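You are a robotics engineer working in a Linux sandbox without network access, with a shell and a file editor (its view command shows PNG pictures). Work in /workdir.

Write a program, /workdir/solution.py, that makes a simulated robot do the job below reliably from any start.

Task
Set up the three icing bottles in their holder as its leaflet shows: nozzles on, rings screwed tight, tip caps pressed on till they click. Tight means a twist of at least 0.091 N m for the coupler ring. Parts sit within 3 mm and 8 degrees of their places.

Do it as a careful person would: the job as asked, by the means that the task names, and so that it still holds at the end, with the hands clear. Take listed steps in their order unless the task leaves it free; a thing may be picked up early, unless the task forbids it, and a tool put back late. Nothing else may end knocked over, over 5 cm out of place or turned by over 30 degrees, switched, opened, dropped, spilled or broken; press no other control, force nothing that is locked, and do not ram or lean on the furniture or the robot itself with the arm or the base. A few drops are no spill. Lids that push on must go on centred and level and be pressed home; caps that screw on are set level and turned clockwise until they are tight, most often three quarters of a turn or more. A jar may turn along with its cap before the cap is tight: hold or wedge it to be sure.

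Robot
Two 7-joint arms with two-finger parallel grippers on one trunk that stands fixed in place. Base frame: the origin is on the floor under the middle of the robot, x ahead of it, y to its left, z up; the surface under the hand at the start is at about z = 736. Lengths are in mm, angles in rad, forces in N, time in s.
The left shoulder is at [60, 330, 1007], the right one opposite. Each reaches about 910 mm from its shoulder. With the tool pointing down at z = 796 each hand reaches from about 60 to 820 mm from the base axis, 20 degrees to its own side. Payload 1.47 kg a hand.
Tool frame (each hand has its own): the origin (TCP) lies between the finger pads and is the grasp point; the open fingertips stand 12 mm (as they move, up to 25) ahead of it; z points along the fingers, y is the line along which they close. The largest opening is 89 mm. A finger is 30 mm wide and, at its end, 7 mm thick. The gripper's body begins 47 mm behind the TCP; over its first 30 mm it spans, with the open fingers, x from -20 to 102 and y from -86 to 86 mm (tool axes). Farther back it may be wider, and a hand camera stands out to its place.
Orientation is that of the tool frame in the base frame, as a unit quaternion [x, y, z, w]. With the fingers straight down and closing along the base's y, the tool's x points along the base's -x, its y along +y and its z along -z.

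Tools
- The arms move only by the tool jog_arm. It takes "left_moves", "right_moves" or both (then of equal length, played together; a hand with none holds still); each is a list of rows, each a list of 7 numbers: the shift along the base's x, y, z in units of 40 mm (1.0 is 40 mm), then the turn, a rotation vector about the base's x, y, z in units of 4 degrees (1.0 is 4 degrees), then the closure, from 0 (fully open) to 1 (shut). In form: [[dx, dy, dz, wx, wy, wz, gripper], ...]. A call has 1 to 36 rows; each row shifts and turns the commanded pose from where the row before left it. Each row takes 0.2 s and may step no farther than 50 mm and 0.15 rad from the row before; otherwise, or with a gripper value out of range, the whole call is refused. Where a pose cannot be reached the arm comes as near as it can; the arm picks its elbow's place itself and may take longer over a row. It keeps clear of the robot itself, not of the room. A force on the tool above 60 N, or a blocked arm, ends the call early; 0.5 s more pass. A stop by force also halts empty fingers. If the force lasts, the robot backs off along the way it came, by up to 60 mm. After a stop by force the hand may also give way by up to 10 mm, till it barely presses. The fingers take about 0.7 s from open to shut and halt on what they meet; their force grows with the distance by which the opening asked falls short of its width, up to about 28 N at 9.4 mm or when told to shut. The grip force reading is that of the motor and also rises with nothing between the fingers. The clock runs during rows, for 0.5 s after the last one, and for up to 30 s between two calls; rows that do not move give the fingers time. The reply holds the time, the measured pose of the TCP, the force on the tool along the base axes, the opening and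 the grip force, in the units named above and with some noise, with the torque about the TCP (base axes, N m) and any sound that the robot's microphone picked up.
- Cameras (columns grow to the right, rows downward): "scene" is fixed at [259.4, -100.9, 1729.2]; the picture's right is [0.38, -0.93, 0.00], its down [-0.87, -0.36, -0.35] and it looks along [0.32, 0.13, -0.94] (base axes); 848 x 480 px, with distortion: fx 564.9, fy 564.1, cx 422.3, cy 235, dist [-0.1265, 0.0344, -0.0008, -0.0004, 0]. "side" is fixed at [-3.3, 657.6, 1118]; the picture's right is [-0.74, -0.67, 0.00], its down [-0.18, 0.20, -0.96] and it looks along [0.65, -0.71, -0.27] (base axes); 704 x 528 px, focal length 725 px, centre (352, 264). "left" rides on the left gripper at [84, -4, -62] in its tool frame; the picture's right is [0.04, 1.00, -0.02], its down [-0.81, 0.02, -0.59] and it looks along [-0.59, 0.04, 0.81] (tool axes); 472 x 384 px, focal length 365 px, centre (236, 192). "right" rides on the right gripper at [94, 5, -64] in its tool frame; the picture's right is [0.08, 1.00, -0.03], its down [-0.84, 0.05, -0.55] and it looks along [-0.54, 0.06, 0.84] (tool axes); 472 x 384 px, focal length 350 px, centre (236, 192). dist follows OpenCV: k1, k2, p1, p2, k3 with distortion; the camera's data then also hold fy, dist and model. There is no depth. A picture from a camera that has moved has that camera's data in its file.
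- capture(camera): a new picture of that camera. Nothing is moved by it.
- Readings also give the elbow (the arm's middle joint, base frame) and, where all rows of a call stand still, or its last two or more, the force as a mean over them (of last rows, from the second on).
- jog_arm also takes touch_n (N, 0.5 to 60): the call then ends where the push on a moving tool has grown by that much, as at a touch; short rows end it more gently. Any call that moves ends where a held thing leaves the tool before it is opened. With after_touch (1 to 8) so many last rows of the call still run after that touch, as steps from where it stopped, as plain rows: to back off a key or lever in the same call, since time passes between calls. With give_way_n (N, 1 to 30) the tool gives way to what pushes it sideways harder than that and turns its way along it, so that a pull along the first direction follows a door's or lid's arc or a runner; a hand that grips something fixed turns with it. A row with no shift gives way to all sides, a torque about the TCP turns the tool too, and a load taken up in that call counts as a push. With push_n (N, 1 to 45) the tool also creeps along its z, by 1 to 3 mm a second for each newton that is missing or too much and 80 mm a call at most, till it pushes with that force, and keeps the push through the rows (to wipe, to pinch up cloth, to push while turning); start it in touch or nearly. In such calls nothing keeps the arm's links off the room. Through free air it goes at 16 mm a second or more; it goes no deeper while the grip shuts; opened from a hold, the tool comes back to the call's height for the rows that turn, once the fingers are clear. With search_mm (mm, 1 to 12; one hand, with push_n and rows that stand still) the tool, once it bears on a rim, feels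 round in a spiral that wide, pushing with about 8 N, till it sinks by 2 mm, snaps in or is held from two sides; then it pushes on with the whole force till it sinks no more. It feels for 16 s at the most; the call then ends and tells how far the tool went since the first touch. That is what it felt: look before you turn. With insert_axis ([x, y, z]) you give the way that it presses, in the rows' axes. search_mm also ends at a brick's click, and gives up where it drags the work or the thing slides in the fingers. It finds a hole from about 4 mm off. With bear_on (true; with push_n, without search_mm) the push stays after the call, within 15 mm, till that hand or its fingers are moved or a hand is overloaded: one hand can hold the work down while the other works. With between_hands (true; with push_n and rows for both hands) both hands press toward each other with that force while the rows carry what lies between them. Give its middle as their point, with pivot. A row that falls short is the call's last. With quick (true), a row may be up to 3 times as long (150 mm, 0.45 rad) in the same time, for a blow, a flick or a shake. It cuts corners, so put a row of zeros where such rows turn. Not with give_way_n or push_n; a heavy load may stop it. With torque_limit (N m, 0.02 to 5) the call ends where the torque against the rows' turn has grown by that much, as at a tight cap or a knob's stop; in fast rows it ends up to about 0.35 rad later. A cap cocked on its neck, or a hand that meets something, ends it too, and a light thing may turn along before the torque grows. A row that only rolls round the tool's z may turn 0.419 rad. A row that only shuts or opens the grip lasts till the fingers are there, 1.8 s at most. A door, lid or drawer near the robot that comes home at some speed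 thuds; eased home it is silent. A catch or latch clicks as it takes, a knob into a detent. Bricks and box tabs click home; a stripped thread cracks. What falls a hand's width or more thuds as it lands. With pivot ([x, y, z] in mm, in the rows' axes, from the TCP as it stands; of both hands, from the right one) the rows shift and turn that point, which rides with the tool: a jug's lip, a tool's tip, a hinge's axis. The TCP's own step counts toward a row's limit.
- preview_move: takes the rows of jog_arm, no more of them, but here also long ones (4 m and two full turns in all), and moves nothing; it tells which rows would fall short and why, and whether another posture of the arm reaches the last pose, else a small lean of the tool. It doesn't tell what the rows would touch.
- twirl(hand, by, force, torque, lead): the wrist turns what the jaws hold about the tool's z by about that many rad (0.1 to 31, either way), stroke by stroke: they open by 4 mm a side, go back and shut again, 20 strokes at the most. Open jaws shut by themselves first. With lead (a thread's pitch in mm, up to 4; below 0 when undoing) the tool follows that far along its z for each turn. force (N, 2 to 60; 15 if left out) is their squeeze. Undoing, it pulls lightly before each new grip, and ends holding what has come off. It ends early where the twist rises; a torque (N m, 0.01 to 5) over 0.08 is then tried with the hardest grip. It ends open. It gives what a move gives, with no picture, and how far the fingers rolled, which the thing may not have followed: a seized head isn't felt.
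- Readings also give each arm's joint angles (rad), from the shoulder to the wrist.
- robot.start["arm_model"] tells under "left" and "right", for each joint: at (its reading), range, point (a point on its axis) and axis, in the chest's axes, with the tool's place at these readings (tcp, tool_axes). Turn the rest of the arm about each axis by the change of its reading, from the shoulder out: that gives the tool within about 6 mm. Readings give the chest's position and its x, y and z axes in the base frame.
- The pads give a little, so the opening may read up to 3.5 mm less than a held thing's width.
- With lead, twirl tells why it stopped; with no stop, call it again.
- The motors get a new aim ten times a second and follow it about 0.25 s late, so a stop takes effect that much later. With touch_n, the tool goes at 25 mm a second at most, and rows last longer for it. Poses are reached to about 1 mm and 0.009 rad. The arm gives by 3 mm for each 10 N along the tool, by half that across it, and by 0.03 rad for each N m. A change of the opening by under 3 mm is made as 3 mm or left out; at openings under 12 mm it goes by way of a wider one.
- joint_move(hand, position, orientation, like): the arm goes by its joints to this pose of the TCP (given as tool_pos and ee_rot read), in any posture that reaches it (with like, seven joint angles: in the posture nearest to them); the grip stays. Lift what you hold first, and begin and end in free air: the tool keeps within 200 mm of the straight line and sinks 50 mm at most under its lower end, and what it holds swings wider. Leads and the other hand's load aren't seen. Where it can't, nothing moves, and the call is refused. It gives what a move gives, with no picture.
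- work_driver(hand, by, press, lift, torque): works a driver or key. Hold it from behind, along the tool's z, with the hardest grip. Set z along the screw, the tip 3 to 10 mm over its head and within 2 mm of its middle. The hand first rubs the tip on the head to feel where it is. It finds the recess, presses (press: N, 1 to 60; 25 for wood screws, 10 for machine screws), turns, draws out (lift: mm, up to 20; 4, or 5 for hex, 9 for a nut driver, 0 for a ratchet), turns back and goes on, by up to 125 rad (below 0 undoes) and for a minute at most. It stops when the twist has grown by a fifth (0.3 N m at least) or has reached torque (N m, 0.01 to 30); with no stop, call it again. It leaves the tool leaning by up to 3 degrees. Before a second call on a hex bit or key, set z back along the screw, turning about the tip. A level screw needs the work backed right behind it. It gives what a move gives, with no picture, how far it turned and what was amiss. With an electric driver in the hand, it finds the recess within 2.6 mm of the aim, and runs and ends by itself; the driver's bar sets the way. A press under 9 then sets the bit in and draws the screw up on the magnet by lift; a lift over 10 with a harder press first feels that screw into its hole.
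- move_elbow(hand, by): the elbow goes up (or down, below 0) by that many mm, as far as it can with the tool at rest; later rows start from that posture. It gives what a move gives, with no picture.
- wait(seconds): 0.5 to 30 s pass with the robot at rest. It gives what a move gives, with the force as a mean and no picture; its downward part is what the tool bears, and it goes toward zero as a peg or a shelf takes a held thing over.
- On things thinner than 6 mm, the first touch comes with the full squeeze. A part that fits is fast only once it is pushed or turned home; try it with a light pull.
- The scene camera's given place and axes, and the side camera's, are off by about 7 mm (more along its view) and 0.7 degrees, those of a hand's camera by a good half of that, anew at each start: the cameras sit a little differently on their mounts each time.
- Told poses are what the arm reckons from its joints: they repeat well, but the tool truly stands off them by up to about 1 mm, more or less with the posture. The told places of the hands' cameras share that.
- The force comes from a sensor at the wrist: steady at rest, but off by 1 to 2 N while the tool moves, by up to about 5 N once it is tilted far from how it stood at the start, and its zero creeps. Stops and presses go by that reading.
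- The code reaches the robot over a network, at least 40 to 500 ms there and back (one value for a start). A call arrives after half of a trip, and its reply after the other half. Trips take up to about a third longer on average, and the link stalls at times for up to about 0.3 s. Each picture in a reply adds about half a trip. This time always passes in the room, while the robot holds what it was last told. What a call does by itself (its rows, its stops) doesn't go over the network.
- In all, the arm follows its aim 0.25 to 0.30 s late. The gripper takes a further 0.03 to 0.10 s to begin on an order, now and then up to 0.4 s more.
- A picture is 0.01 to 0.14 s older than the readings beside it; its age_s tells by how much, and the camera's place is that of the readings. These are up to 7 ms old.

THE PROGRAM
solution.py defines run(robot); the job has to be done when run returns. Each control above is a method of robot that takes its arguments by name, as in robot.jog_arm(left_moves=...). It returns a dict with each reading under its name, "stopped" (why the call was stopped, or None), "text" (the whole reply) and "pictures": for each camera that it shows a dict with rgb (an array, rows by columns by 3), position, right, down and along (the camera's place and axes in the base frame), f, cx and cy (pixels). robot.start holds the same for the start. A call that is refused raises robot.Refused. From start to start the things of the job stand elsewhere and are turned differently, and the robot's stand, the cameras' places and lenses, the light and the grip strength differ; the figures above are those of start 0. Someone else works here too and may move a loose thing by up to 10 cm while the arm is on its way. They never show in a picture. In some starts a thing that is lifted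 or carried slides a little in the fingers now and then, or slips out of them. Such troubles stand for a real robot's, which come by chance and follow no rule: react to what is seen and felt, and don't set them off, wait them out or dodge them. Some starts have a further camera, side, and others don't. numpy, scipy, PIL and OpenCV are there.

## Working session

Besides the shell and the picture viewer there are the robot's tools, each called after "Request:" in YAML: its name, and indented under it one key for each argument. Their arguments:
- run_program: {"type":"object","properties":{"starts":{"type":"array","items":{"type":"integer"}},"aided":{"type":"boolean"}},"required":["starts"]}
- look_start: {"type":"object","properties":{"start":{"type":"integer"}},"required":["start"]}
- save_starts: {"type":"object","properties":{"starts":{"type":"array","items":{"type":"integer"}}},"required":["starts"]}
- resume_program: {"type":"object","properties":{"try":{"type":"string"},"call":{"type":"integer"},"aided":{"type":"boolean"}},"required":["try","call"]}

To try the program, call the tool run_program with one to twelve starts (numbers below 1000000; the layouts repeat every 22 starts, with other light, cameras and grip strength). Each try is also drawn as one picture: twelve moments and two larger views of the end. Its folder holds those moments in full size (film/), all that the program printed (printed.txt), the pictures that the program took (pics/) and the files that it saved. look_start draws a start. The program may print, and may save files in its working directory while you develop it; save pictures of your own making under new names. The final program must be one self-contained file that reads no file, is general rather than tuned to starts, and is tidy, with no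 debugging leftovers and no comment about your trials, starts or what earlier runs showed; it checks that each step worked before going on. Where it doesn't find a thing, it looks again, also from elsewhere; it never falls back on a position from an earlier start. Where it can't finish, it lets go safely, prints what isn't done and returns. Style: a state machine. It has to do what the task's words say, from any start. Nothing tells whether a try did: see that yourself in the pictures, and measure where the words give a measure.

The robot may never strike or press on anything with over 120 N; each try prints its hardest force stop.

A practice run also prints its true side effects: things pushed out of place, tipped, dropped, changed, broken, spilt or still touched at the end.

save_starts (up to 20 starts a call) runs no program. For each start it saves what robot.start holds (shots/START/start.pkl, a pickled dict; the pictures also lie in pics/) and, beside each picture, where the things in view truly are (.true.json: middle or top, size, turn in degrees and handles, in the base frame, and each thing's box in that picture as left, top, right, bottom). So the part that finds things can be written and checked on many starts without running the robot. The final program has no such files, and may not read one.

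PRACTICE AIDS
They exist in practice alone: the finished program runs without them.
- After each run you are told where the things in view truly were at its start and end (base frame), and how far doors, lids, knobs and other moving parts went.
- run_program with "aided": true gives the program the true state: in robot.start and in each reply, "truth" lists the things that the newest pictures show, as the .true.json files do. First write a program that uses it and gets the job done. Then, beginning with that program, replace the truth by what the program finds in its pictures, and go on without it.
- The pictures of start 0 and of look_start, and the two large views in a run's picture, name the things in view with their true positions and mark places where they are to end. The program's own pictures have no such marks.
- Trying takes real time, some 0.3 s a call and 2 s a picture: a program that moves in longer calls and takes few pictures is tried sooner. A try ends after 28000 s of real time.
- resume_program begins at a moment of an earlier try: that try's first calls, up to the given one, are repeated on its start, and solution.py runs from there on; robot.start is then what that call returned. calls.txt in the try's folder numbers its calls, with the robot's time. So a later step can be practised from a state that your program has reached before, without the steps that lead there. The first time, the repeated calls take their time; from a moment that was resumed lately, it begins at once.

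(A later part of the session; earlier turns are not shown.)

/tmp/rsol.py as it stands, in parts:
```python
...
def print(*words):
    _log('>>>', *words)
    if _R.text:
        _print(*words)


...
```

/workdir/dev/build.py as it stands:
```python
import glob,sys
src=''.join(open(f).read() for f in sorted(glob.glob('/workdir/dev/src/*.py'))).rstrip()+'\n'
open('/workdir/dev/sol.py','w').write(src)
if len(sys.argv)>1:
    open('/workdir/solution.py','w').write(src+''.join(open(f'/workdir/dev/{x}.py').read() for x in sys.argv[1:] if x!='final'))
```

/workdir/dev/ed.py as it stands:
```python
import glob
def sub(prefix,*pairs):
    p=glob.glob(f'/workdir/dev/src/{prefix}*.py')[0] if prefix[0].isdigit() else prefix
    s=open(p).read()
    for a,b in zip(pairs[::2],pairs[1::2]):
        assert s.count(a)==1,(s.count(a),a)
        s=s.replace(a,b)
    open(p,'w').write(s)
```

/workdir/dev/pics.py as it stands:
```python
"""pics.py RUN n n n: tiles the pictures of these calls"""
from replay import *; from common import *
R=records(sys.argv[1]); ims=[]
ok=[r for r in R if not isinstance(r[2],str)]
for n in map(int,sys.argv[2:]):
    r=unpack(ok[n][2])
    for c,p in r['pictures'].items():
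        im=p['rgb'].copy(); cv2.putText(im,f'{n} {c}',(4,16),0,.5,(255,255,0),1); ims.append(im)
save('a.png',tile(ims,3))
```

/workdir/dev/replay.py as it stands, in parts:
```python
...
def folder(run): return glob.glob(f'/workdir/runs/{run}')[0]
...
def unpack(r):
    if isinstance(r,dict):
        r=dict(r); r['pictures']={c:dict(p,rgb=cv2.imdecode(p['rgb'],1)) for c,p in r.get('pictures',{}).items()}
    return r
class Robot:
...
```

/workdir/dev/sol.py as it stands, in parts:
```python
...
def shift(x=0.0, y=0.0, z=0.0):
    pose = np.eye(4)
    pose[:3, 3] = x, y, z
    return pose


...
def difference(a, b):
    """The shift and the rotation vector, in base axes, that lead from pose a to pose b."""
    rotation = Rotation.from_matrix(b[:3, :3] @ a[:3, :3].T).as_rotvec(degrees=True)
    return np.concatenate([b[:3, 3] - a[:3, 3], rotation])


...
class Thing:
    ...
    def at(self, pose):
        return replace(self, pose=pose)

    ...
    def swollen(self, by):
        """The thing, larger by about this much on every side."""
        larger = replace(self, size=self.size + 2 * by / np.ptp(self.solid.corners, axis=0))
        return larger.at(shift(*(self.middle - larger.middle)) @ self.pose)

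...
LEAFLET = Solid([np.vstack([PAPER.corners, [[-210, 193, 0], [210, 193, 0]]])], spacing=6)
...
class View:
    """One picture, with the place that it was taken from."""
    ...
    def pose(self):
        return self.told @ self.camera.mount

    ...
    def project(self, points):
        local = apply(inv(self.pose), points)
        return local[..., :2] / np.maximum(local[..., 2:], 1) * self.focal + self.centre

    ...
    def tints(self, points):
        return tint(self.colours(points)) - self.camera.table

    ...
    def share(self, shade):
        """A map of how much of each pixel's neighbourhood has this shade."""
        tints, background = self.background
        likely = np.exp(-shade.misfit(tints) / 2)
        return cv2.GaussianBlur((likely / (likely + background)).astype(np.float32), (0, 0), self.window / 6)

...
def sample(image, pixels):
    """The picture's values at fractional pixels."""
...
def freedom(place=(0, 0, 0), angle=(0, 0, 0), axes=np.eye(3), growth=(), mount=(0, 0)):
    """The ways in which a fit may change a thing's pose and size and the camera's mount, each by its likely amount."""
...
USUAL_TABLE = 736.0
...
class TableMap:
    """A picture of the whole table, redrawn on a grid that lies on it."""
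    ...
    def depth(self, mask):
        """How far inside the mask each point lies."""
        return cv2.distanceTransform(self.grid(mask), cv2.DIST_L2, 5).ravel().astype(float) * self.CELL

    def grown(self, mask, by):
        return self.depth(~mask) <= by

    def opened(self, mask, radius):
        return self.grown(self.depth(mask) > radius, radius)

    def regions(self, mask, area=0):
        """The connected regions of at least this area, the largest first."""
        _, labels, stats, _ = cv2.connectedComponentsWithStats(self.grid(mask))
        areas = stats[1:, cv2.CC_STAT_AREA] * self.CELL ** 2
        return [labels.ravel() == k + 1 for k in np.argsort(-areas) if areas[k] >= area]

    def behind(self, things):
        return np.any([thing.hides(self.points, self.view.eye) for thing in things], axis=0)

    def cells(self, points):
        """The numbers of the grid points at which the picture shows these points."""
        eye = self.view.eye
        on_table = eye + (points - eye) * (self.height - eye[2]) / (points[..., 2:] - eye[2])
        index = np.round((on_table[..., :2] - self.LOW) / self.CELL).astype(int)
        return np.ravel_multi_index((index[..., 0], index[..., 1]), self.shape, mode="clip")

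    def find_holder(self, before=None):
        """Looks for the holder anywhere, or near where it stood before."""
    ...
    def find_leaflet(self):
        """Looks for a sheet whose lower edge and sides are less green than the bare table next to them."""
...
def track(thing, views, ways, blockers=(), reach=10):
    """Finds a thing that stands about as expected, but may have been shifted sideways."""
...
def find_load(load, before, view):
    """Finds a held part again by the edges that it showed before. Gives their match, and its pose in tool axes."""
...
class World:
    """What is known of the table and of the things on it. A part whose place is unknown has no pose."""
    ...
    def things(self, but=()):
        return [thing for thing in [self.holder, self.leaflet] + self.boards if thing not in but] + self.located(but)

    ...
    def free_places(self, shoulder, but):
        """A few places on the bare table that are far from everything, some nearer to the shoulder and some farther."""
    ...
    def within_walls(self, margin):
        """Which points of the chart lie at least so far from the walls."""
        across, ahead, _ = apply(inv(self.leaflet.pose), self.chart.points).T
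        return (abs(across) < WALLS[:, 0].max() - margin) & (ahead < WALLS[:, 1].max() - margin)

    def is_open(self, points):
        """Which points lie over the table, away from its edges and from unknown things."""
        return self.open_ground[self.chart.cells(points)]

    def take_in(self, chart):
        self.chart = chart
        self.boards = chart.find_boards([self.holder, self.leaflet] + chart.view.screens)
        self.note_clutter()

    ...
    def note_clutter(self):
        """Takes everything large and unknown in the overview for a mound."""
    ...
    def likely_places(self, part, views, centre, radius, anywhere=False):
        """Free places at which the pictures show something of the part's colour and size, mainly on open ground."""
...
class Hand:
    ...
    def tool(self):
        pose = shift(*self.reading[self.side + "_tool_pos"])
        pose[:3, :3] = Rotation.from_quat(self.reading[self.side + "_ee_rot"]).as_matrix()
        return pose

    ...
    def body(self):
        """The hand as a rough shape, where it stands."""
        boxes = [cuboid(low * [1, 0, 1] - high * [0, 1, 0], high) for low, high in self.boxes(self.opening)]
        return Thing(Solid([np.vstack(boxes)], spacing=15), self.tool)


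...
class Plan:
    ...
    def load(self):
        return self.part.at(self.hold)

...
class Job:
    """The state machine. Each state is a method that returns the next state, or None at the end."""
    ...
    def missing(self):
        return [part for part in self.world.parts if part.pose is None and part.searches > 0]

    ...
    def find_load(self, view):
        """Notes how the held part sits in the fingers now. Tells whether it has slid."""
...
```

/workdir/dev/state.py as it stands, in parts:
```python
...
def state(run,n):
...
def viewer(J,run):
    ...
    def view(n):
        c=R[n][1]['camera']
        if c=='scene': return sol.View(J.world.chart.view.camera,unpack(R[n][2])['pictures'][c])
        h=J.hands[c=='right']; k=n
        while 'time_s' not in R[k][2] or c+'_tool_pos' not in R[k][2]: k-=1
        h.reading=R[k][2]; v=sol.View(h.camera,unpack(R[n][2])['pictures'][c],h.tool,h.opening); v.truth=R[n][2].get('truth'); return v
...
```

```bash
cd /workdir/dev && cat src/45_world.py; grep -n scene ../runs/027_start55/calls.txt | head; python3 pics.py 027_start55 3 34
```

```text
class World:
    """What is known of the table and of the things on it. A part whose place is unknown has no pose."""

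    def __init__(self, holder, leaflet):
        self.holder, self.leaflet = holder, leaflet
        self.boards, self.parts = [], []
        self.chart = self.clutter = self.open_ground = None

    @property
    def table(self):
        return self.holder.foot[2]

    @property
    def scale(self):
        return self.holder.size[0]

    def located(self, but=()):
        return [part for part in self.parts if part.pose is not None and part not in but]

    def things(self, but=()):
        return [thing for thing in [self.holder, self.leaflet] + self.boards if thing not in but] + self.located(but)

    def blockers(self, but):
        return [thing.swollen(1.5) for thing in self.things(but + self.boards)]

    def hidden_shares(self, part, eyes):
        """How much of the part other things hide, as seen from each of these places."""
        points = part.corners[::5]
        others = [thing for thing in self.things([part] + self.boards)
                  if distance(thing.middle, part.middle) < thing.solid.radius + 90]
        return np.array([np.mean(sum(thing.hides(points, eye) for thing in others) > 0) for eye in eyes])

    def obstacles(self, but=()):
        """Points on all that a hand must keep clear of."""
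        walls = apply(self.leaflet.pose, WALLS)
        return np.vstack([thing.surface for thing in self.things(but)] + [self.clutter, walls])

    def free_places(self, shoulder, but):
        """A few places on the bare table that are far from everything, some nearer to the shoulder and some farther."""
        chart = self.chart
        places = chart.points[(chart.depth(chart.top) > 110) & self.within_walls(250)][::7]
        rooms = cKDTree(self.obstacles(but)[:, :2]).query(places[:, :2])[0]
        scores = np.where(rooms > 50, np.minimum(rooms, 110), -99) - 0.05 * abs(places[:, 1] - 0.5 * shoulder[1])
        reaches = norm((places - shoulder)[:, :2], axis=1)
        return [places[k] for reach in (430, 580) for k in peaks(places, scores - 0.3 * abs(reaches - reach), 70, 3, 0)]

    def within_walls(self, margin):
        """Which points of the chart lie at least so far from the walls."""
        across, ahead, _ = apply(inv(self.leaflet.pose), self.chart.points).T
        return (abs(across) < WALLS[:, 0].max() - margin) & (ahead < WALLS[:, 1].max() - margin)

    def is_open(self, points):
        """Which points lie over the table, away from its edges and from unknown things."""
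        return self.open_ground[self.chart.cells(points)]

    def take_in(self, chart):
        self.chart = chart
        self.boards = chart.find_boards([self.holder, self.leaflet] + chart.view.screens)
        self.note_clutter()

    def fit_boards(self, views):
        self.boards = [fit(board, views, BOARD_WAYS, (7, 5, 3, 2), self.blockers([])) for board in self.boards]

    def note_clutter(self):
        """Takes everything large and unknown in the overview for a mound."""
        chart = self.chart
        known = chart.grown(chart.behind(self.things() + chart.view.screens), 8)
        unknown = chart.opened(chart.top & ~chart.opened(chart.bare, 8) & ~known, 28)
        heights = np.minimum(25 + 1.5 * chart.depth(unknown), 120)
        self.clutter = (chart.points + np.outer(heights, UP))[chart.grown(unknown, 12)][::5]
        self.open_ground = (chart.depth(chart.top) > 40) & self.within_walls(60) & ~chart.grown(unknown, 24)

    def move_holder(self, holder, stacked):
        """Notes a new pose of the holder; the parts in it go along."""
        for part in stacked:
            part.pose = holder.pose @ inv(self.holder.pose) @ part.pose
        self.holder.pose = holder.pose

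    def ground(self, points):
        """The height of the top on which a part at each point would rest."""
        heights = np.full(len(points), self.table)
        for thing in self.boards + [self.holder]:
            over = (abs(apply(inv(thing.frame), points)) < thing.solid.corners.max(0))[:, :2].all(1)
            heights[over] = thing.corners[:, 2].max()
        local = apply(inv(self.holder.frame), points)[:, None, :2]
        heights[(abs(local - SOCKETS[:, :2]) < 18).all(2).any(1)] = self.table + SOCKETS[0, 2] * self.scale
        return heights

    def settled(self, part, views):
        """The part, shifted along the line of sight onto the top on which it nearly rests."""
        tops = np.append(self.ground(part.middle[None]), [self.table, self.table + BOARD_HEIGHT])
        gaps = part.corners[:, 2].min() - tops
        gap, sight = gaps[np.argmin(abs(gaps) + [0, 3, 3])], sum(unit(part.middle - view.eye) for view in views)
        return part.at(shift(*(gap.clip(-0.8, 0.8) - gap) * sight / sight[2]) @ part.pose) if abs(gap) < 5.5 else part

    def likely_places(self, part, views, centre, radius, anywhere=False):
        """Free places at which the pictures show something of the part's colour and size, mainly on open ground."""
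        places = lattice(centre - [radius, radius, 0], centre + [radius, radius, 0], 5)
        places[:, 2] = self.ground(places)
        taken = np.vstack([apply(self.holder.frame, DOTS)] + [other.middle for other in self.located(but=[part])])
        places = places[norm(places[:, None, :2] - taken[:, :2], axis=2).min(1) > 16]
        points = places + UP * 0.6 * part.solid.middle[2]
        is_open = self.is_open(places)
        scores = np.where(is_open, 1, 0.1)
        for view in views:
            share = view.share(part.kind.shades[part.colour])
            likeness = share * np.sqrt(view.roundness + 0.02) if part.kind.square else (share + 0.2) * view.roundness
            shown = view.shows(points, view.screens + self.blockers([part]), margin=8)
            scores *= (sample(likeness, view.project(points)) * shown) ** (1 / len(views))
        chosen = peaks(places, scores, part.solid.radius, 6, max(0.002, 0.15 * scores.max()))
        if anywhere:
            chosen += [k for k in peaks(places, scores * ~is_open, 30, 15, 0.0005) if k not in chosen]
        return places[chosen]

    def examine(self, part, views, place, attitudes):
        """The part in the pose near this place that best matches the pictures, with its support."""
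        reach = 0.45 * part.solid.radius + 8
        shifts = lattice([-reach, -reach, 0], [reach, reach, 0], 2 if part.kind.square else 1.4)
        around = lathe([(part.solid.radius, 0)], 12) + place
        heights = {self.table, self.table + BOARD_HEIGHT, place[2], *self.ground(around)}
        shifts = np.vstack([shifts + UP * (height - place[2]) for height in heights])
        others = self.blockers([part])
        results = []
        for tilt, roll in attitudes:
            guesses = []
            for yaw in range(0, 360 if tilt % 180 else 90 if part.kind.square else 1, 10):
                guess = part.resting(place, turn(z=yaw) @ turn(y=tilt) @ turn(z=roll))
                scores = scan(guess, views, shifts)
                guesses += [(scores[k], guess.at(shift(*shifts[k]) @ guess.pose))
                            for k in peaks(shifts, scores, 3, 2, 0.2)]
            score, level = best_fit(guesses, views, freedom((3, 3, 3), (1, 1, 6)), 3, blockers=others)
            if score < 0.25:
                continue
            results.append((0, level))
            if tilt == 90:
                results.append((0, fit(level.turned(UP * 180), views, freedom((3, 3, 3), (1, 1, 6)), blockers=others)))
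            if score < 0.8:
                leaning = [(0, level.turned(lean)) for lean in lathe([(14, 0)], 4)]
                ways = freedom((4, 4, 4), (12, 12, 12))
                results.append((0.07, best_fit(leaning, views, ways, 4, (5, 4, 3, 2, 1.5), others)[1]))
        if not results:
            return 0, None
        merits = [(evidence(thing, views, others) - odds, thing) for odds, thing in results]
        merit, best = max(merits, key=lambda pair: pair[0])
        rival = max((other for other, thing in merits if angle_between(thing.axis, best.axis) > 45), default=0)
        return support(best, views, others), replace(best, doubtful=best.tilt > 5 or rival > merit - 0.12)

    def colour_misfits(self, part, views, others):
        """For each colour of the part's kind, how badly it agrees with the pictures."""
        points = apply(part.frame, part.solid.skins[0])
        tints = []
        for view in views:
            shown = points[view.shows(points, view.screens + others + [part])]
            if len(shown):
                tints.append(np.median(view.tints(0.85 * shown + 0.15 * shown.mean(0)), axis=0))
        return {colour: shade.misfit(np.mean(tints, axis=0)) if tints else np.inf
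                for colour, shade in part.kind.shades.items()}

    def search(self, part, views, places, thorough):
        """Looks for the part at these places, and notes its pose if it is there.

        A thorough search asks for less, tries odd attitudes too, and rules out the colours of parts found elsewhere.
        """
        elsewhere = {other.colour for other in self.located(but=[part]) if thorough and other.kind is part.kind}
        colours = set(part.kind.shades) - elsewhere
        best = least = 0.46 * part.clarity if thorough else 0.5
        for place in places:
            score, found = self.examine(part, views, place, part.kind.attitudes(thorough))
            if score > best and all(view.shows(found.corners, view.screens).mean() > 0.8 for view in views):
                others = self.located(but=[part])
                misfits = self.colour_misfits(found, views, others)
                free = all(distance(found.middle, other.middle) > 0.45 * other.kind.width + 6 for other in others)
                credible = score > 0.6 or sum(distance(found.middle, phantom) < 20 for phantom in part.phantoms) < 2
                if free and credible and misfits[part.colour] <= min([14] + [misfits[colour] for colour in colours]):
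                    best, part.pose = score, self.settled(found, views).pose
                    part.doubtful = found.doubtful or score < 0.58
            if best > 0.7:
                break
        return best > least
```

View /workdir/view/a.png

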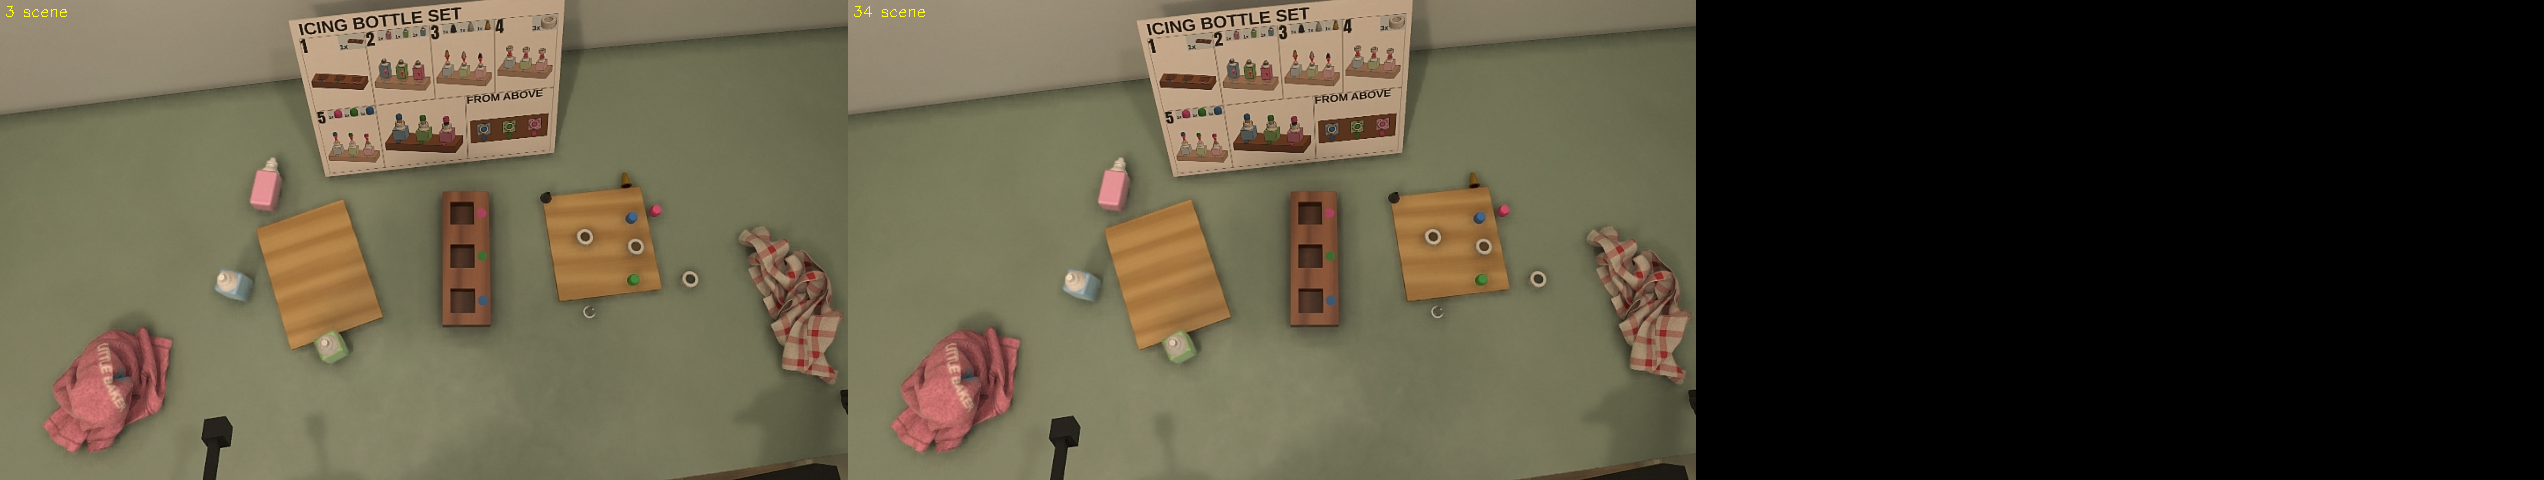

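```bash
cd /workdir/dev && cat > t43.py <<'E'
from state import *
from sol import *
np.set_printoptions(precision=2,suppress=True,linewidth=200)
run='027_start55'; J=state(run,57); W=J.world; V=viewer(J,run); v=V(34)
for p in J.missing():
    print(p, W.likely_places(p,[v],W.holder.foot,650)[:,:2].round().tolist())
for name,q in (('bottle',[798,403,753.]),('nozzle',[480,-117,742.])):
    q=np.array([q]); p=[p for p in J.missing() if p.kind.name==name][0]
    print(name,'open',W.is_open(q),'share',sample(v.share(p.kind.shades[p.colour]),v.project(q)),'round',sample(v.roundness,v.project(q)),'tint',v.tints(q), 'clutter',norm(W.clutter[:,:2]-q[:,:2],axis=1).min(), 'depth top',W.chart.depth(W.chart.top)[W.chart.cells(q)], p.kind.shades[p.colour].__dict__)
E
timeout 500 python3 t43.py; cat src/30_views.py | head -150
```

```text
end of record
pink bottle [[809.0, 210.0], [519.0, 100.0], [659.0, 45.0], [594.0, 80.0], [549.0, -405.0], [339.0, -405.0]]
silver nozzle [[559.0, -410.0], [509.0, 300.0], [639.0, -255.0], [789.0, 50.0], [499.0, 355.0], [479.0, -115.0]]
bottle open [False] share [0.8] round [0.] tint [[0.4 0.4 0.3]] clutter 3.605551275463989 depth top [256.] {'mean': (-0.1, 0.45, 0.14), 'spread': (0.3, 0.1, 0.1)}
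nozzle open [ True] share [0.2] round [0.2] tint [[-0.3 -0.   0. ]] clutter 287.1114766079545 depth top [263.2] {'mean': (-0.4, 0.18, -0.12), 'spread': (0.2, 0.12, 0.12)}
# ---------------------------------------------------------------------------------------------
# Pictures, and matching shapes to them
# ---------------------------------------------------------------------------------------------

DIRECTIONS = 12
BORDER = 160


@dataclass(eq=False)
class Camera:
    """What has been learnt of a camera: how it sits off its told place, and how it shows the table."""
    mount: np.ndarray = field(default_factory=lambda: np.eye(4))
    table: np.ndarray = None


class View:
    """One picture, with the place that it was taken from."""

    def __init__(self, camera, picture, tool=None, opening=None):
        self.camera, self.tool, self.opening = camera, tool, opening
        self.focal = picture["f"]
        self.centre = np.array([picture["cx"], picture["cy"]]) - 0.5
        self.told = shift(*picture["position"])
        axes = np.column_stack([picture[name] for name in ("right", "down", "along")])
        self.told[:3, :3] = Rotation.from_matrix(axes).as_matrix()
        rgb = np.asarray(picture["rgb"], np.float32)
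        if picture.get("dist") is not None:
            lens, ideal = (np.array([[self.focal, 0, self.centre[0]], [0, fy, self.centre[1]], [0, 0, 1]])
                           for fy in (picture["fy"], self.focal))
            distortion = np.array(picture["dist"])
            maps = cv2.initUndistortRectifyMap(lens, distortion, None, ideal, rgb.shape[1::-1], cv2.CV_32F)
            rgb = cv2.remap(rgb, *maps, cv2.INTER_CUBIC, borderMode=cv2.BORDER_REPLICATE)
        self.image = cv2.GaussianBlur(rgb, (0, 0), 0.7)
        self.screens = [] if tool is None else fingers(FINGER_SHADE, tool, opening)

    @property
    def pose(self):
        return self.told @ self.camera.mount

    @property
    def eye(self):
        return self.pose[:3, 3]

    def project(self, points):
        local = apply(inv(self.pose), points)
        return local[..., :2] / np.maximum(local[..., 2:], 1) * self.focal + self.centre

    def rays(self, pixels):
        return np.insert((np.asarray(pixels, float) - self.centre) / self.focal, 2, 1, axis=-1) @ self.pose[:3, :3].T

    def onto(self, pixels, height):
        """The points at this height that the pixels show."""
        rays = self.rays(pixels)
        return self.eye + rays * (height - self.eye[2]) / np.minimum(rays[..., 2:], -1e-3)

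    def shows(self, points, blockers=(), margin=3):
        pixels = self.project(points)
        shown = ((pixels > margin) & (pixels < np.array(self.image.shape[1::-1]) - 1 - margin)).all(1)
        for blocker in blockers:
            shown[shown] = ~blocker.hides(points[shown], self.eye)
        return shown

    def colours(self, points):
        return sample(self.image, self.project(points))

    def tints(self, points):
        return tint(self.colours(points)) - self.camera.table

    @cached_property
    def slopes(self):
        """The colour's slopes to the right and downward. Hue counts more than brightness, which shadows change."""
        vivid = 2 * self.image - 1.4 * self.image.mean(2, keepdims=True)
        return np.dstack([cv2.Sobel(vivid, -1, *order, scale=1 / 8) for order in ((1, 0), (0, 1))])

    @cached_property
    def contrast(self):
        """For each pixel, the strength of the colour step and the direction across it."""
        steps = ((self.slopes[..., :3] + 1j * self.slopes[..., 3:]) ** 2).sum(2)
        return np.sqrt(np.abs(steps)), np.angle(steps) / 2

    @cached_property
    def grain(self):
        return float(np.median(self.contrast[0]))

    def certainty(self, strength):
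        """How surely a colour step of this strength is an edge, from 0 to 1."""
        return np.clip((strength - 2 * self.grain - 0.5) / (2 * self.grain + 3), 0, 1)

    @cached_property
    def edges(self):
        """For each direction, a map of how near an edge of that direction is. The maps have a border."""
        strength, angle = self.contrast
        pixels = np.dstack(np.indices(strength.shape)[::-1])
        across = np.dstack([np.cos(angle), np.sin(angle)])
        crest = (strength >= sample(strength, pixels + across)) & (strength >= sample(strength, pixels - across))
        thin = self.certainty(strength) * crest
        maps = []
        for k in range(DIRECTIONS):
            close = (thin * np.clip(6 * np.cos(angle - k * np.pi / DIRECTIONS) ** 2 - 4.6, 0, 1)).astype(np.float32)
            for fading, shape in ((0.9, cv2.MORPH_CROSS), (0.6, cv2.MORPH_RECT), (0.4, cv2.MORPH_CROSS)):
                close = np.maximum(close, fading * cv2.dilate(close, cv2.getStructuringElement(shape, (3, 3))))
            maps.append(np.pad(close * 255, BORDER).astype(np.uint8))
        return np.array(maps)

    @cached_property
    def roundness(self):
        """A map of where edges of all directions lie close together, as they do around a small thing."""
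        inner = self.edges[:, BORDER:-BORDER, BORDER:-BORDER]
        maps = [cv2.boxFilter(edges, cv2.CV_32F, (self.window,) * 2) for edges in inner]
        return np.sort(maps, axis=0)[:DIRECTIONS * 2 // 3].mean(0) / 255

    @property
    def window(self):
        return 19 if self.tool is None else 39

    @cached_property
    def background(self):
        """Each pixel's tint, and how likely the table or wood is to have it."""
        tints = tint(self.image) - self.camera.table
        return tints, np.exp(-TABLE_SHADE.misfit(tints) / 2) + np.exp(-WOOD_SHADE.misfit(tints) / 2) + 0.02

    def share(self, shade):
        """A map of how much of each pixel's neighbourhood has this shade."""
        tints, background = self.background
        likely = np.exp(-shade.misfit(tints) / 2)
        return cv2.GaussianBlur((likely / (likely + background)).astype(np.float32), (0, 0), self.window / 6)

    def lines(self, thing, blockers=None):
        """A thing's edge points, how their pixels move across the edge when they move, and their darker side."""
        solid, frame, pose = thing.solid, thing.frame, self.pose
        index = solid.outline(apply(inv(frame), self.eye))
        if blockers is not None:
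            index = index[self.shows(apply(frame, solid.points[index]), blockers)]
        points = apply(frame, solid.points[index])
        across = np.cross(self.eye - points, solid.tangents[index] @ frame[:3, :3].T)
        depth = (points - self.eye) @ pose[:3, 2]
        rates = across * (self.focal / (depth * norm(across @ pose[:3, :2], axis=1) + 1e-9))[:, None]
        return points, rates, np.sign((rates @ frame[:3, :3] * solid.darkening[index]).sum(1))

    def outermost(self, thing, points):
        """Which edge points have nothing of the thing behind them."""
        return ~thing.hides(2 * points - self.eye, self.eye)

    def measure(self, thing, reach, blockers):
        """The visible lines, with how many pixels off each point an edge lies and how sure that edge is."""
        points, rates, darker = self.lines(thing, blockers)
        if not len(points):
            return points, rates, darker, np.zeros(0), np.zeros(0)
        across = unit(rates @ self.pose[:3, :2])[:, None]
        offsets = np.arange(-np.ceil(reach) - 1, np.ceil(reach) + 1.5)
```

```bash
cd /workdir/dev && cat > t44.py <<'E'
from state import *
from sol import *
np.set_printoptions(precision=2,suppress=True,linewidth=200)
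run='027_start55'
for n in (358,367,389):
    J=state(run,n); W=J.world; p=[p for p in W.parts if str(p)=='pink bottle'][0]
    print(n,p.middle,p.axis,p.tilt,p.pose[2,:3],W.table)
print([s for s in viewer(J,run).shots if 350<s[0]<392])
E
timeout 2500 python3 t44.py > /tmp/t44.out 2>&1 &
grep -n "capture" ../runs/027_start55/calls.txt | awk -F'[: ]' '$1>350 && $1<395' | cut -c1-80
```

```text
354:354 806.4 s capture
357:357 812.0 s capture
360:360 819.1 s capture
363:363 823.8 s capture
366:366 828.1 s capture
372:372 842.7 s capture
379:379 853.7 s capture
382:382 859.4 s capture
385:385 866.6 s capture
388:388 871.1 s capture
391:391 879.5 s capture
393:393 883.8 s capture
```

```bash
cd /workdir/dev && python3 pics.py 027_start55 357 360 363 366 372 382; sleep 500; cat /tmp/t44.out
```

```text
(no output)
```

View /workdir/view/a.png

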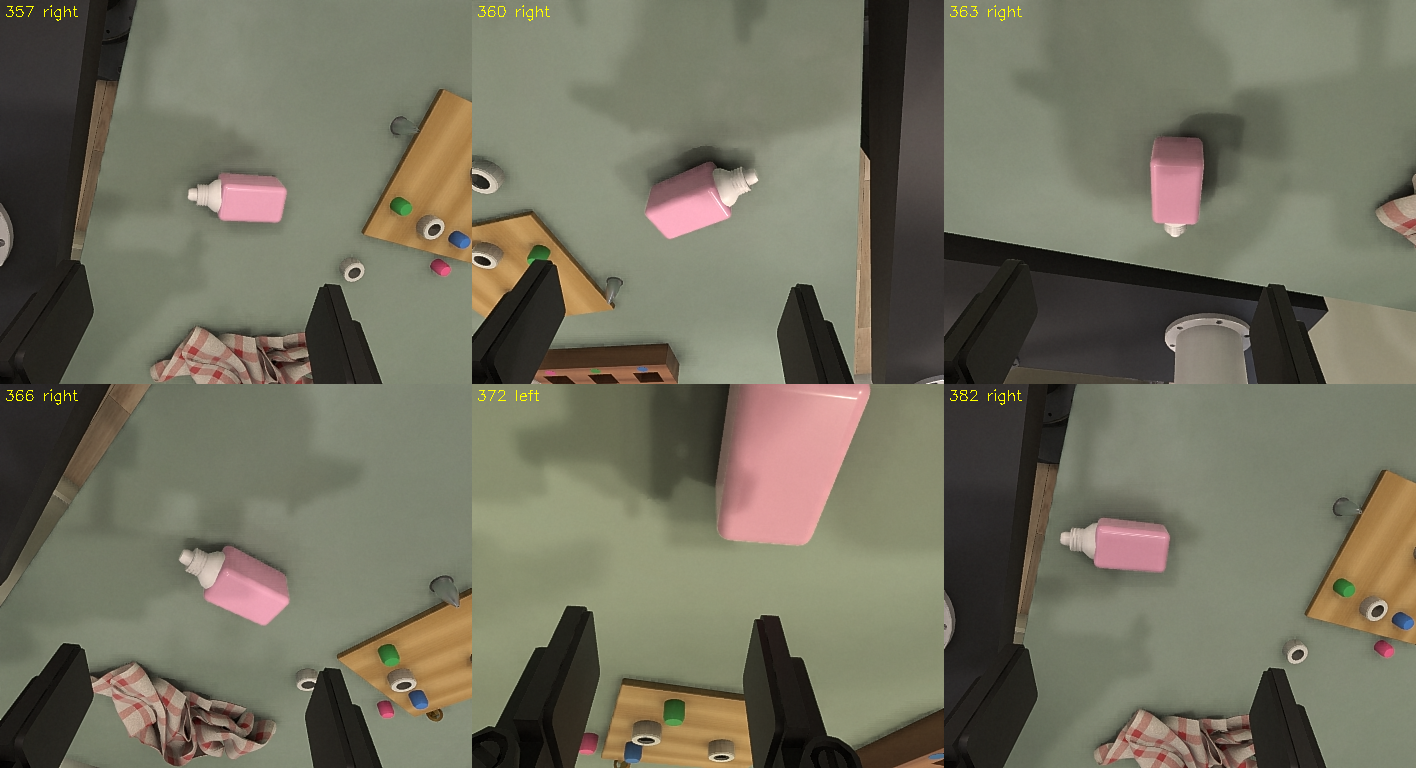

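```bash
cd /workdir/dev && pkill -f t44.py; cat jcommon.py; ls cache/start_*.pkl | wc -l; cat replay.py
```

```text
"""job(run, kind): a Job with true part places, all parts of earlier kinds stacked."""
from ecommon import *; from replay import Robot, unpack, folder
import os, sys
def start_of(run):
    f=f'/workdir/dev/cache/start_{run}.pkl'
    if not os.path.exists(f): pickle.dump(pickle.load(open(folder(run)+'/replies.pkl','rb'))[2],open(f,'wb'))
    return unpack(pickle.load(open(f,'rb')))
def job(run):
    W,_,V=setup(run); T={}
    for v in V[::-1]:
        for t in v.truth:
            if not any(distance(t['centre'],u['centre'])<8 and t['name']==u['name'] for u in T.values()): T[len(T)]=t
    place_true(W,list(T.values())); W.note_clutter(); r=Robot.__new__(Robot); r.start=start_of(run); J=Job(r); J.world=W; J.planner=Planner(J.hands,W)
    J.first=[p.pose for p in W.parts]; return J
def stage(J,kind):
    W=J.world
    for p,q in zip(W.parts,J.first): p.pose=q
    J.sockets=[Socket(k,{K:[p for p in W.parts if p.kind is K][k].colour for K in STACK}) for k in range(3)]
    for K in STACK[:STACK.index(kind)]:
        for s,p in zip(J.sockets,[p for p in W.parts if p.kind is K]): p.pose=J.goal(s); s.stack.append(p)
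18
"""python3 replay.py RUN [own]: replays a recorded try with the current source (or its own solution.py)."""
import pickle,sys,glob,types,cv2,numpy as np
class End(BaseException): pass
def folder(run): return glob.glob(f'/workdir/runs/{run}')[0]
def records(run):
    f=open(folder(run)+'/replies.pkl','rb'); out=[]
    while True:
        try: out.append(pickle.load(f))
        except Exception: return out
def unpack(r):
    if isinstance(r,dict):
        r=dict(r); r['pictures']={c:dict(p,rgb=cv2.imdecode(p['rgb'],1)) for c,p in r.get('pictures',{}).items()}
    return r
class Robot:
    class Refused(Exception): pass
    def __init__(s,run,until=10**9): s.R=records(run); s.start=unpack(s.R[0][2]); s.k=0; s.until=until
    def __getattr__(s,name):
        def call(**a):
            s.k+=1
            if s.k>=len(s.R) or s.k>s.until: raise End('end of record')
            n,b,r=s.R[s.k]
            if n!=name or set(a)!=set(b): raise End(f'diverged at {s.k}: {name} {list(a)} vs {n} {list(b)}')
            if isinstance(r,str): raise s.Refused(r)
            return unpack(r)
        return call
def module(run=None):
    src=open(folder(run)+'/solution.py').read() if run else open('/workdir/dev/sol.py').read()+open('/workdir/dev/debug.py').read()
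    open('/tmp/rsol.py','w').write(src); m=types.ModuleType('sol'); sys.modules['sol']=m
    exec(compile(src,'/tmp/rsol.py','exec'),m.__dict__); return m
def replay(run,until=10**9,own=False,quiet=False):
    import io,contextlib
    m=module(run if own else None); r=Robot(run,until)
    try:
        with contextlib.redirect_stdout(io.StringIO() if quiet else sys.stdout): m.run(r,save=False)
    except End as e:
        print(e); tb=e.__traceback__; m.frames={}
        while tb: m.frames[tb.tb_frame.f_code.co_name]=tb.tb_frame.f_locals; tb=tb.tb_next
    return m
if __name__=='__main__': replay(sys.argv[1],own=len(sys.argv)>2)
```

```bash
cd /workdir/dev && cat > t45.py <<'E'
from replay import *; from sol import *; import os
runs={}
for d in sorted(glob.glob('/workdir/runs/0[12]*_start*/replies.pkl')):
    r=d.split('/')[-2]
    if int(r[:3]) not in (24,25,26): runs[int(r.split('start')[1])]=r
out={}
for s in sorted(runs)[int(sys.argv[1])::2]:
    f=open(folder(runs[s])+'/replies.pkl','rb'); R=[]
    try:
        while not R or R[-1][0]!='capture' or R[-1][1]['camera']!='scene': R.append(pickle.load(f))
    except Exception: continue
    r=Robot.__new__(Robot); r.start=unpack(R[0][2]); J=Job(r)
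    for h in J.hands: h.reading=R[-2][2]
    v=View(J.scene,unpack(R[-1][2])['pictures']['scene']); v.screens+=[h.body().swollen(10) for h in J.hands]
    chart=TableMap(v,USUAL_TABLE); W=World(chart.find_holder()[1],replace(chart.find_leaflet()[1],solid=LEAFLET)); W.take_in(chart)
    known=chart.grown(chart.behind(W.things()+v.screens),8); u=chart.opened(chart.top&~chart.opened(chart.bare,8)&~known,28)
    print(s,s%22,[(int(g.sum()*16),*chart.points[g].mean(0)[:2].astype(int).tolist()) for g in chart.regions(u)],flush=True)
E
(timeout 570 python3 t45.py 0 > /tmp/a0 2>&1 &); timeout 570 python3 t45.py 1 > /tmp/a1 2>&1; sleep 5; sort -k2,2n /tmp/a0 /tmp/a1
```

```text
0 0 [(20816, 524, 585), (7968, 554, -574)]
22 0 [(21408, 493, -559), (17216, 513, 599)]
44 0 [(22096, 497, -575), (5536, 547, 542)]
1 1 [(11792, 461, -725)]
23 1 [(14192, 440, -731)]
45 1 [(34640, 631, 452), (18080, 430, -745)]
2 2 [(34016, 638, 643), (22016, 485, -539)]
24 2 [(32000, 638, 636), (25504, 481, -523)]
46 2 [(32384, 621, 618)]
25 3 [(32640, 531, 627), (20800, 507, -556)]
3 3 [(31808, 512, 615), (24672, 478, -568)]
47 3 [(32384, 510, 624), (24240, 465, -560)]
26 4 [(36032, 567, 627), (3024, 1064, -444), (2448, 536, 300)]
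48 4 [(31904, 559, 576), (22512, 476, -599)]
27 5 [(16800, 565, -606), (13392, 540, 554)]
49 5 [(33008, 476, 586), (24816, 515, -608), (2928, 212, -64), (2448, 220, -132)]
5 5 [(21872, 526, -625), (2928, 1062, 346)]
28 6 [(32944, 543, 748), (27312, 542, -456)]
50 6 [(32960, 551, 733), (25696, 537, -457)]
29 7 [(31040, 421, 626), (3664, 685, 498)]
51 7 [(18688, 432, 608), (3904, 672, 492)]
7 7 [(10176, 733, -511), (4720, 469, 565)]
30 8 [(9984, 504, -648)]
52 8 [(14368, 597, 488), (7696, 480, -659)]
8 8 [(36000, 587, 534), (20624, 443, -661), (16096, 1056, -598)]
31 9 [(36320, 666, 666), (22144, 543, -527), (4960, 843, 433)]
53 9 [(31808, 646, 644), (26400, 497, -540)]
9 9 [(35680, 671, 656), (12720, 576, -530), (2448, 840, 412)]
32 10 [(30016, 433, -581)]
54 10 [(33856, 660, 633), (20928, 483, -542)]
11 11 [(26912, 454, -493)]
33 11 [(26528, 442, -473)]
55 11 [(29264, 478, 698), (25536, 436, -494), (3888, 784, 401)]
12 12 [(34240, 625, 638), (16128, 507, -544)]
34 12 [(32160, 625, 631), (24560, 460, -549)]
56 12 [(33680, 640, 631), (14224, 521, -558), (5904, 1062, -595)]
13 13 [(35376, 659, 631), (22464, 496, -570)]
35 13 [(33632, 658, 624), (18192, 514, -591)]
57 13 [(25744, 496, -565)]
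14 14 [(33904, 618, 616), (19248, 494, -575)]
36 14 [(25168, 459, -576), (2448, 644, 508)]
58 14 [(32320, 607, 603), (23440, 452, -574), (13888, 212, -188), (2448, 552, 288)]
37 15 [(34992, 691, 642), (16720, 479, -550)]
59 15 [(34864, 710, 615)]
16 16 [(13104, 474, 545)]
38 16 [(31888, 441, 582), (24336, 449, -591)]
60 16 [(24080, 455, -591), (22336, 433, 569)]
17 17 [(28592, 493, -459), (23760, 495, 728)]
61 17 [(24624, 500, 722), (9632, 556, -443)]
18 18 [(32064, 529, 619), (14848, 496, -561), (2688, 212, 82)]
40 18 [(22800, 570, 619), (8320, 570, -553), (3168, 725, 398), (2080, 1068, -371)]
62 18 [(33392, 507, 648), (2992, 531, -522)]
41 19 [(24192, 469, 714), (21520, 586, -465)]
63 19 [(27184, 576, -487)]
20 20 [(32192, 554, 582), (26048, 521, -624)]
42 20 [(28560, 561, 572), (27664, 537, -621)]
21 21 [(26848, 640, -635), (24464, 488, 544), (2448, 624, 368)]
43 21 [(32032, 459, 539), (9888, 691, -610), (6320, 574, 368)]
```

```bash
cd /workdir/dev && cat > t46.py <<'E'
from replay import *; from sol import *; import os
def first(run):
    f=open(folder(run)+'/replies.pkl','rb'); R=[]
    while not R or R[-1][0]!='capture' or R[-1][1]['camera']!='scene': R.append(pickle.load(f))
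    r=Robot.__new__(Robot); r.start=unpack(R[0][2]); J=Job(r)
    for h in J.hands: h.reading=R[-2][2]
    v=View(J.scene,unpack(R[-1][2])['pictures']['scene']); v.screens+=[h.body().swollen(10) for h in J.hands]
    chart=TableMap(v,USUAL_TABLE); W=World(chart.find_holder()[1],replace(chart.find_leaflet()[1],solid=LEAFLET)); W.take_in(chart); J.world=W
    return J,W,chart,v
if __name__=='__main__':
  ims=[]
  for run in sys.argv[1:]:
    J,W,chart,v=first(run); im=v.image.clip(0,255).astype(np.uint8).copy()
    def dots(P,c,r=1):
        for q in v.project(P): cv2.circle(im,tuple(int(x) for x in q),r,c,-1)
    d=chart.depth(chart.top); dots(chart.points[(d>0)&(d<6)],(255,255,0))
    known=chart.behind(W.things()+v.screens); d=chart.depth(known); dots(chart.points[(d>0)&(d<6)],(0,255,255))
    dots(W.clutter*[1,1,0]+[0,0,736],(255,0,0))
    for h in J.hands: dots(np.array(W.free_places(h.chain.shoulder,[])),(0,0,255),5)
    ims.append(im)
  cv2.imwrite('/workdir/view/a.png',np.vstack([np.hstack(ims[k:k+2]) for k in range(0,len(ims),2)])[...,::-1])
E
ls -d ../runs/*start{33,46,32,26}; python3 t46.py 027_start59 027_start57 022_start46 027_start63 027_start52 022_start44
```

```text
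../runs/008_start26
../runs/010_start26
../runs/013_start26
../runs/017_start33
../runs/019_start32
../runs/019_start33
../runs/022_start46
```

View /workdir/view/a.png

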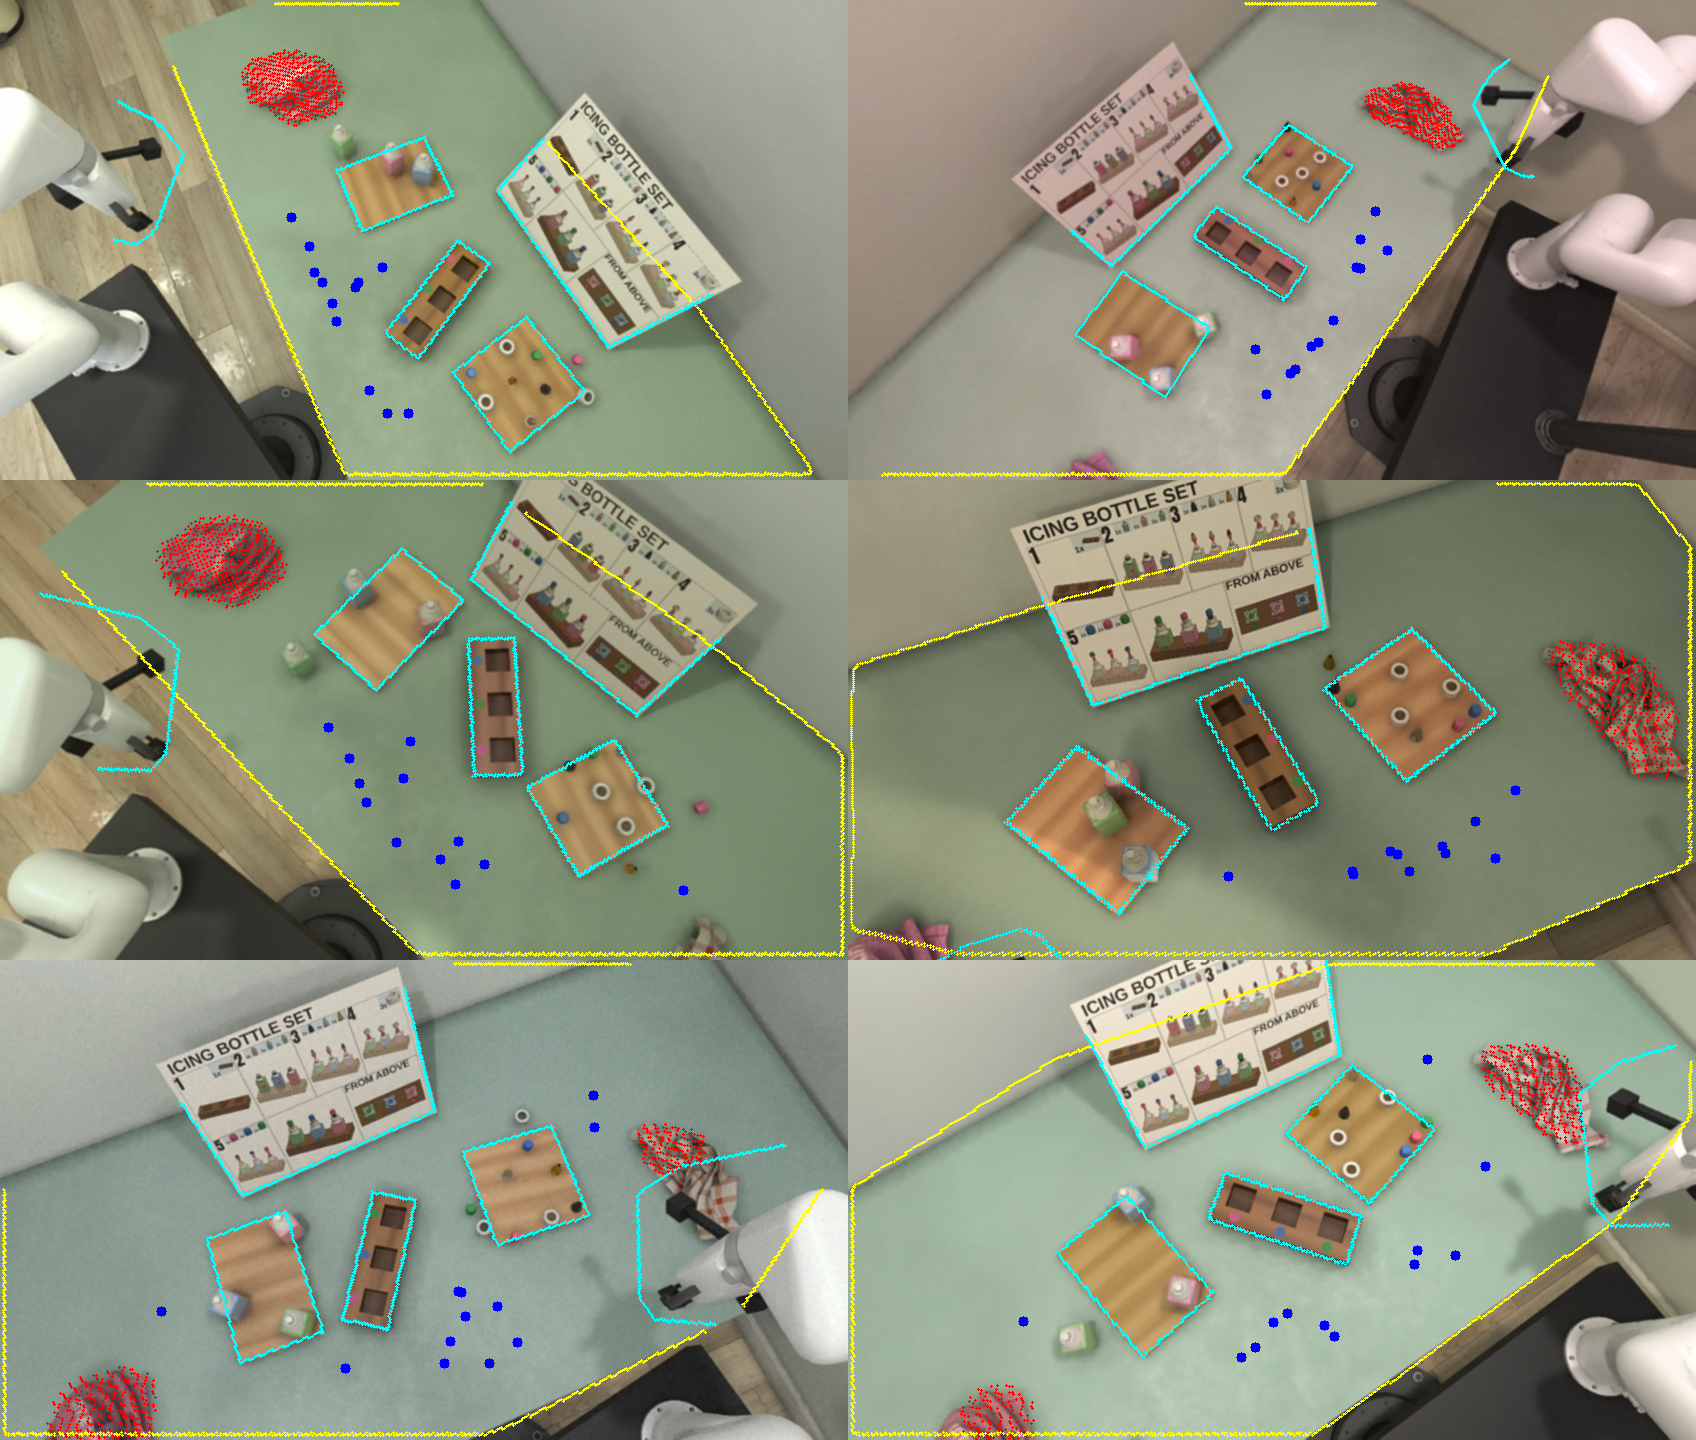

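```bash
cd /workdir/dev && python3 - <<'E'
import ed
ed.sub('45', '''        """Takes everything large and unknown in the overview for a mound."""''',
'''        """Takes everything large and unknown in the overview for a mound. A small mound may yet be a bottle."""''',
'''        self.open_ground = (chart.depth(chart.top) > 40) & self.within_walls(60) & ~chart.grown(unknown, 24)
''','''        self.open_ground = (chart.depth(chart.top) > 40) & self.within_walls(60)
        for mound in chart.regions(unknown, 7000):
            self.open_ground &= ~chart.grown(mound, 24)
''')
ed.sub('40', '''    if own.sum() < 15:
        return 0, load
''','''    ways = freedom((0.6, 0.4, 0), (0.7, 1.5, 0.7), view.tool[:3, :3])
    if own.sum() < 15:  # it lay in deep shadow, so only its known shape can be looked for
        score, found = track(load.at(view.tool @ load.pose), [view], ways, reach=1)
        return score - 0.3, load.at(inv(view.tool) @ found.pose)
''','''    score, slide = max(options, key=lambda option: option[0])
    ways = freedom((0.6, 0.4, 0), (0.7, 1.5, 0.7), view.tool[:3, :3])
''','''    score, slide = max(options, key=lambda option: option[0])
''')
ed.sub('70','''        for _ in range(8):
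            hints = []''','''        for _ in range(10):
            hints = []''')
E
python3 build.py; cat > t47.py <<'E'
from state import *
from sol import *
np.set_printoptions(precision=2,suppress=True,linewidth=200)
run='027_start53'; J=state(run,150); V=viewer(J,run)
for n in (151,155,157):
    s,l=find_load(J.plan.load,V(146),V(n)); print(n,s,difference(J.plan.hold,l.pose))
for dz in (3,6,10,-5):
    s,l=find_load(J.plan.load.at(shift(z=dz)@J.plan.hold),V(146),V(151)); print('off',dz,s)
run='027_start55'; J=state(run,57); W=J.world; V=viewer(J,run); v=V(34); W.note_clutter()
for p in J.missing(): print(p, W.likely_places(p,[v],W.holder.foot,650)[:,:2].round().tolist())
E
timeout 550 python3 t47.py
```

```text
end of record
151 0.26837862974956345 [-0.   0.1 -0.  -0.  -0.  -0. ]
155 0.3372309533988273 [ 0. -0.  0.  0.  0.  0.]
157 0.410985913416036 [-0. -0. -0.  0. -0.  0.]
off 3 0.032979711183590665
off 6 -0.18586724685824696
off 10 -0.1861143173951229
off -5 0.2664488017429194
pink bottle [[754.0, 400.0], [809.0, 385.0], [809.0, 210.0], [519.0, 100.0], [659.0, 45.0], [594.0, 80.0]]
silver nozzle [[559.0, -410.0], [509.0, 300.0], [639.0, -255.0], [789.0, 50.0], [499.0, 355.0], [479.0, -115.0]]
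```

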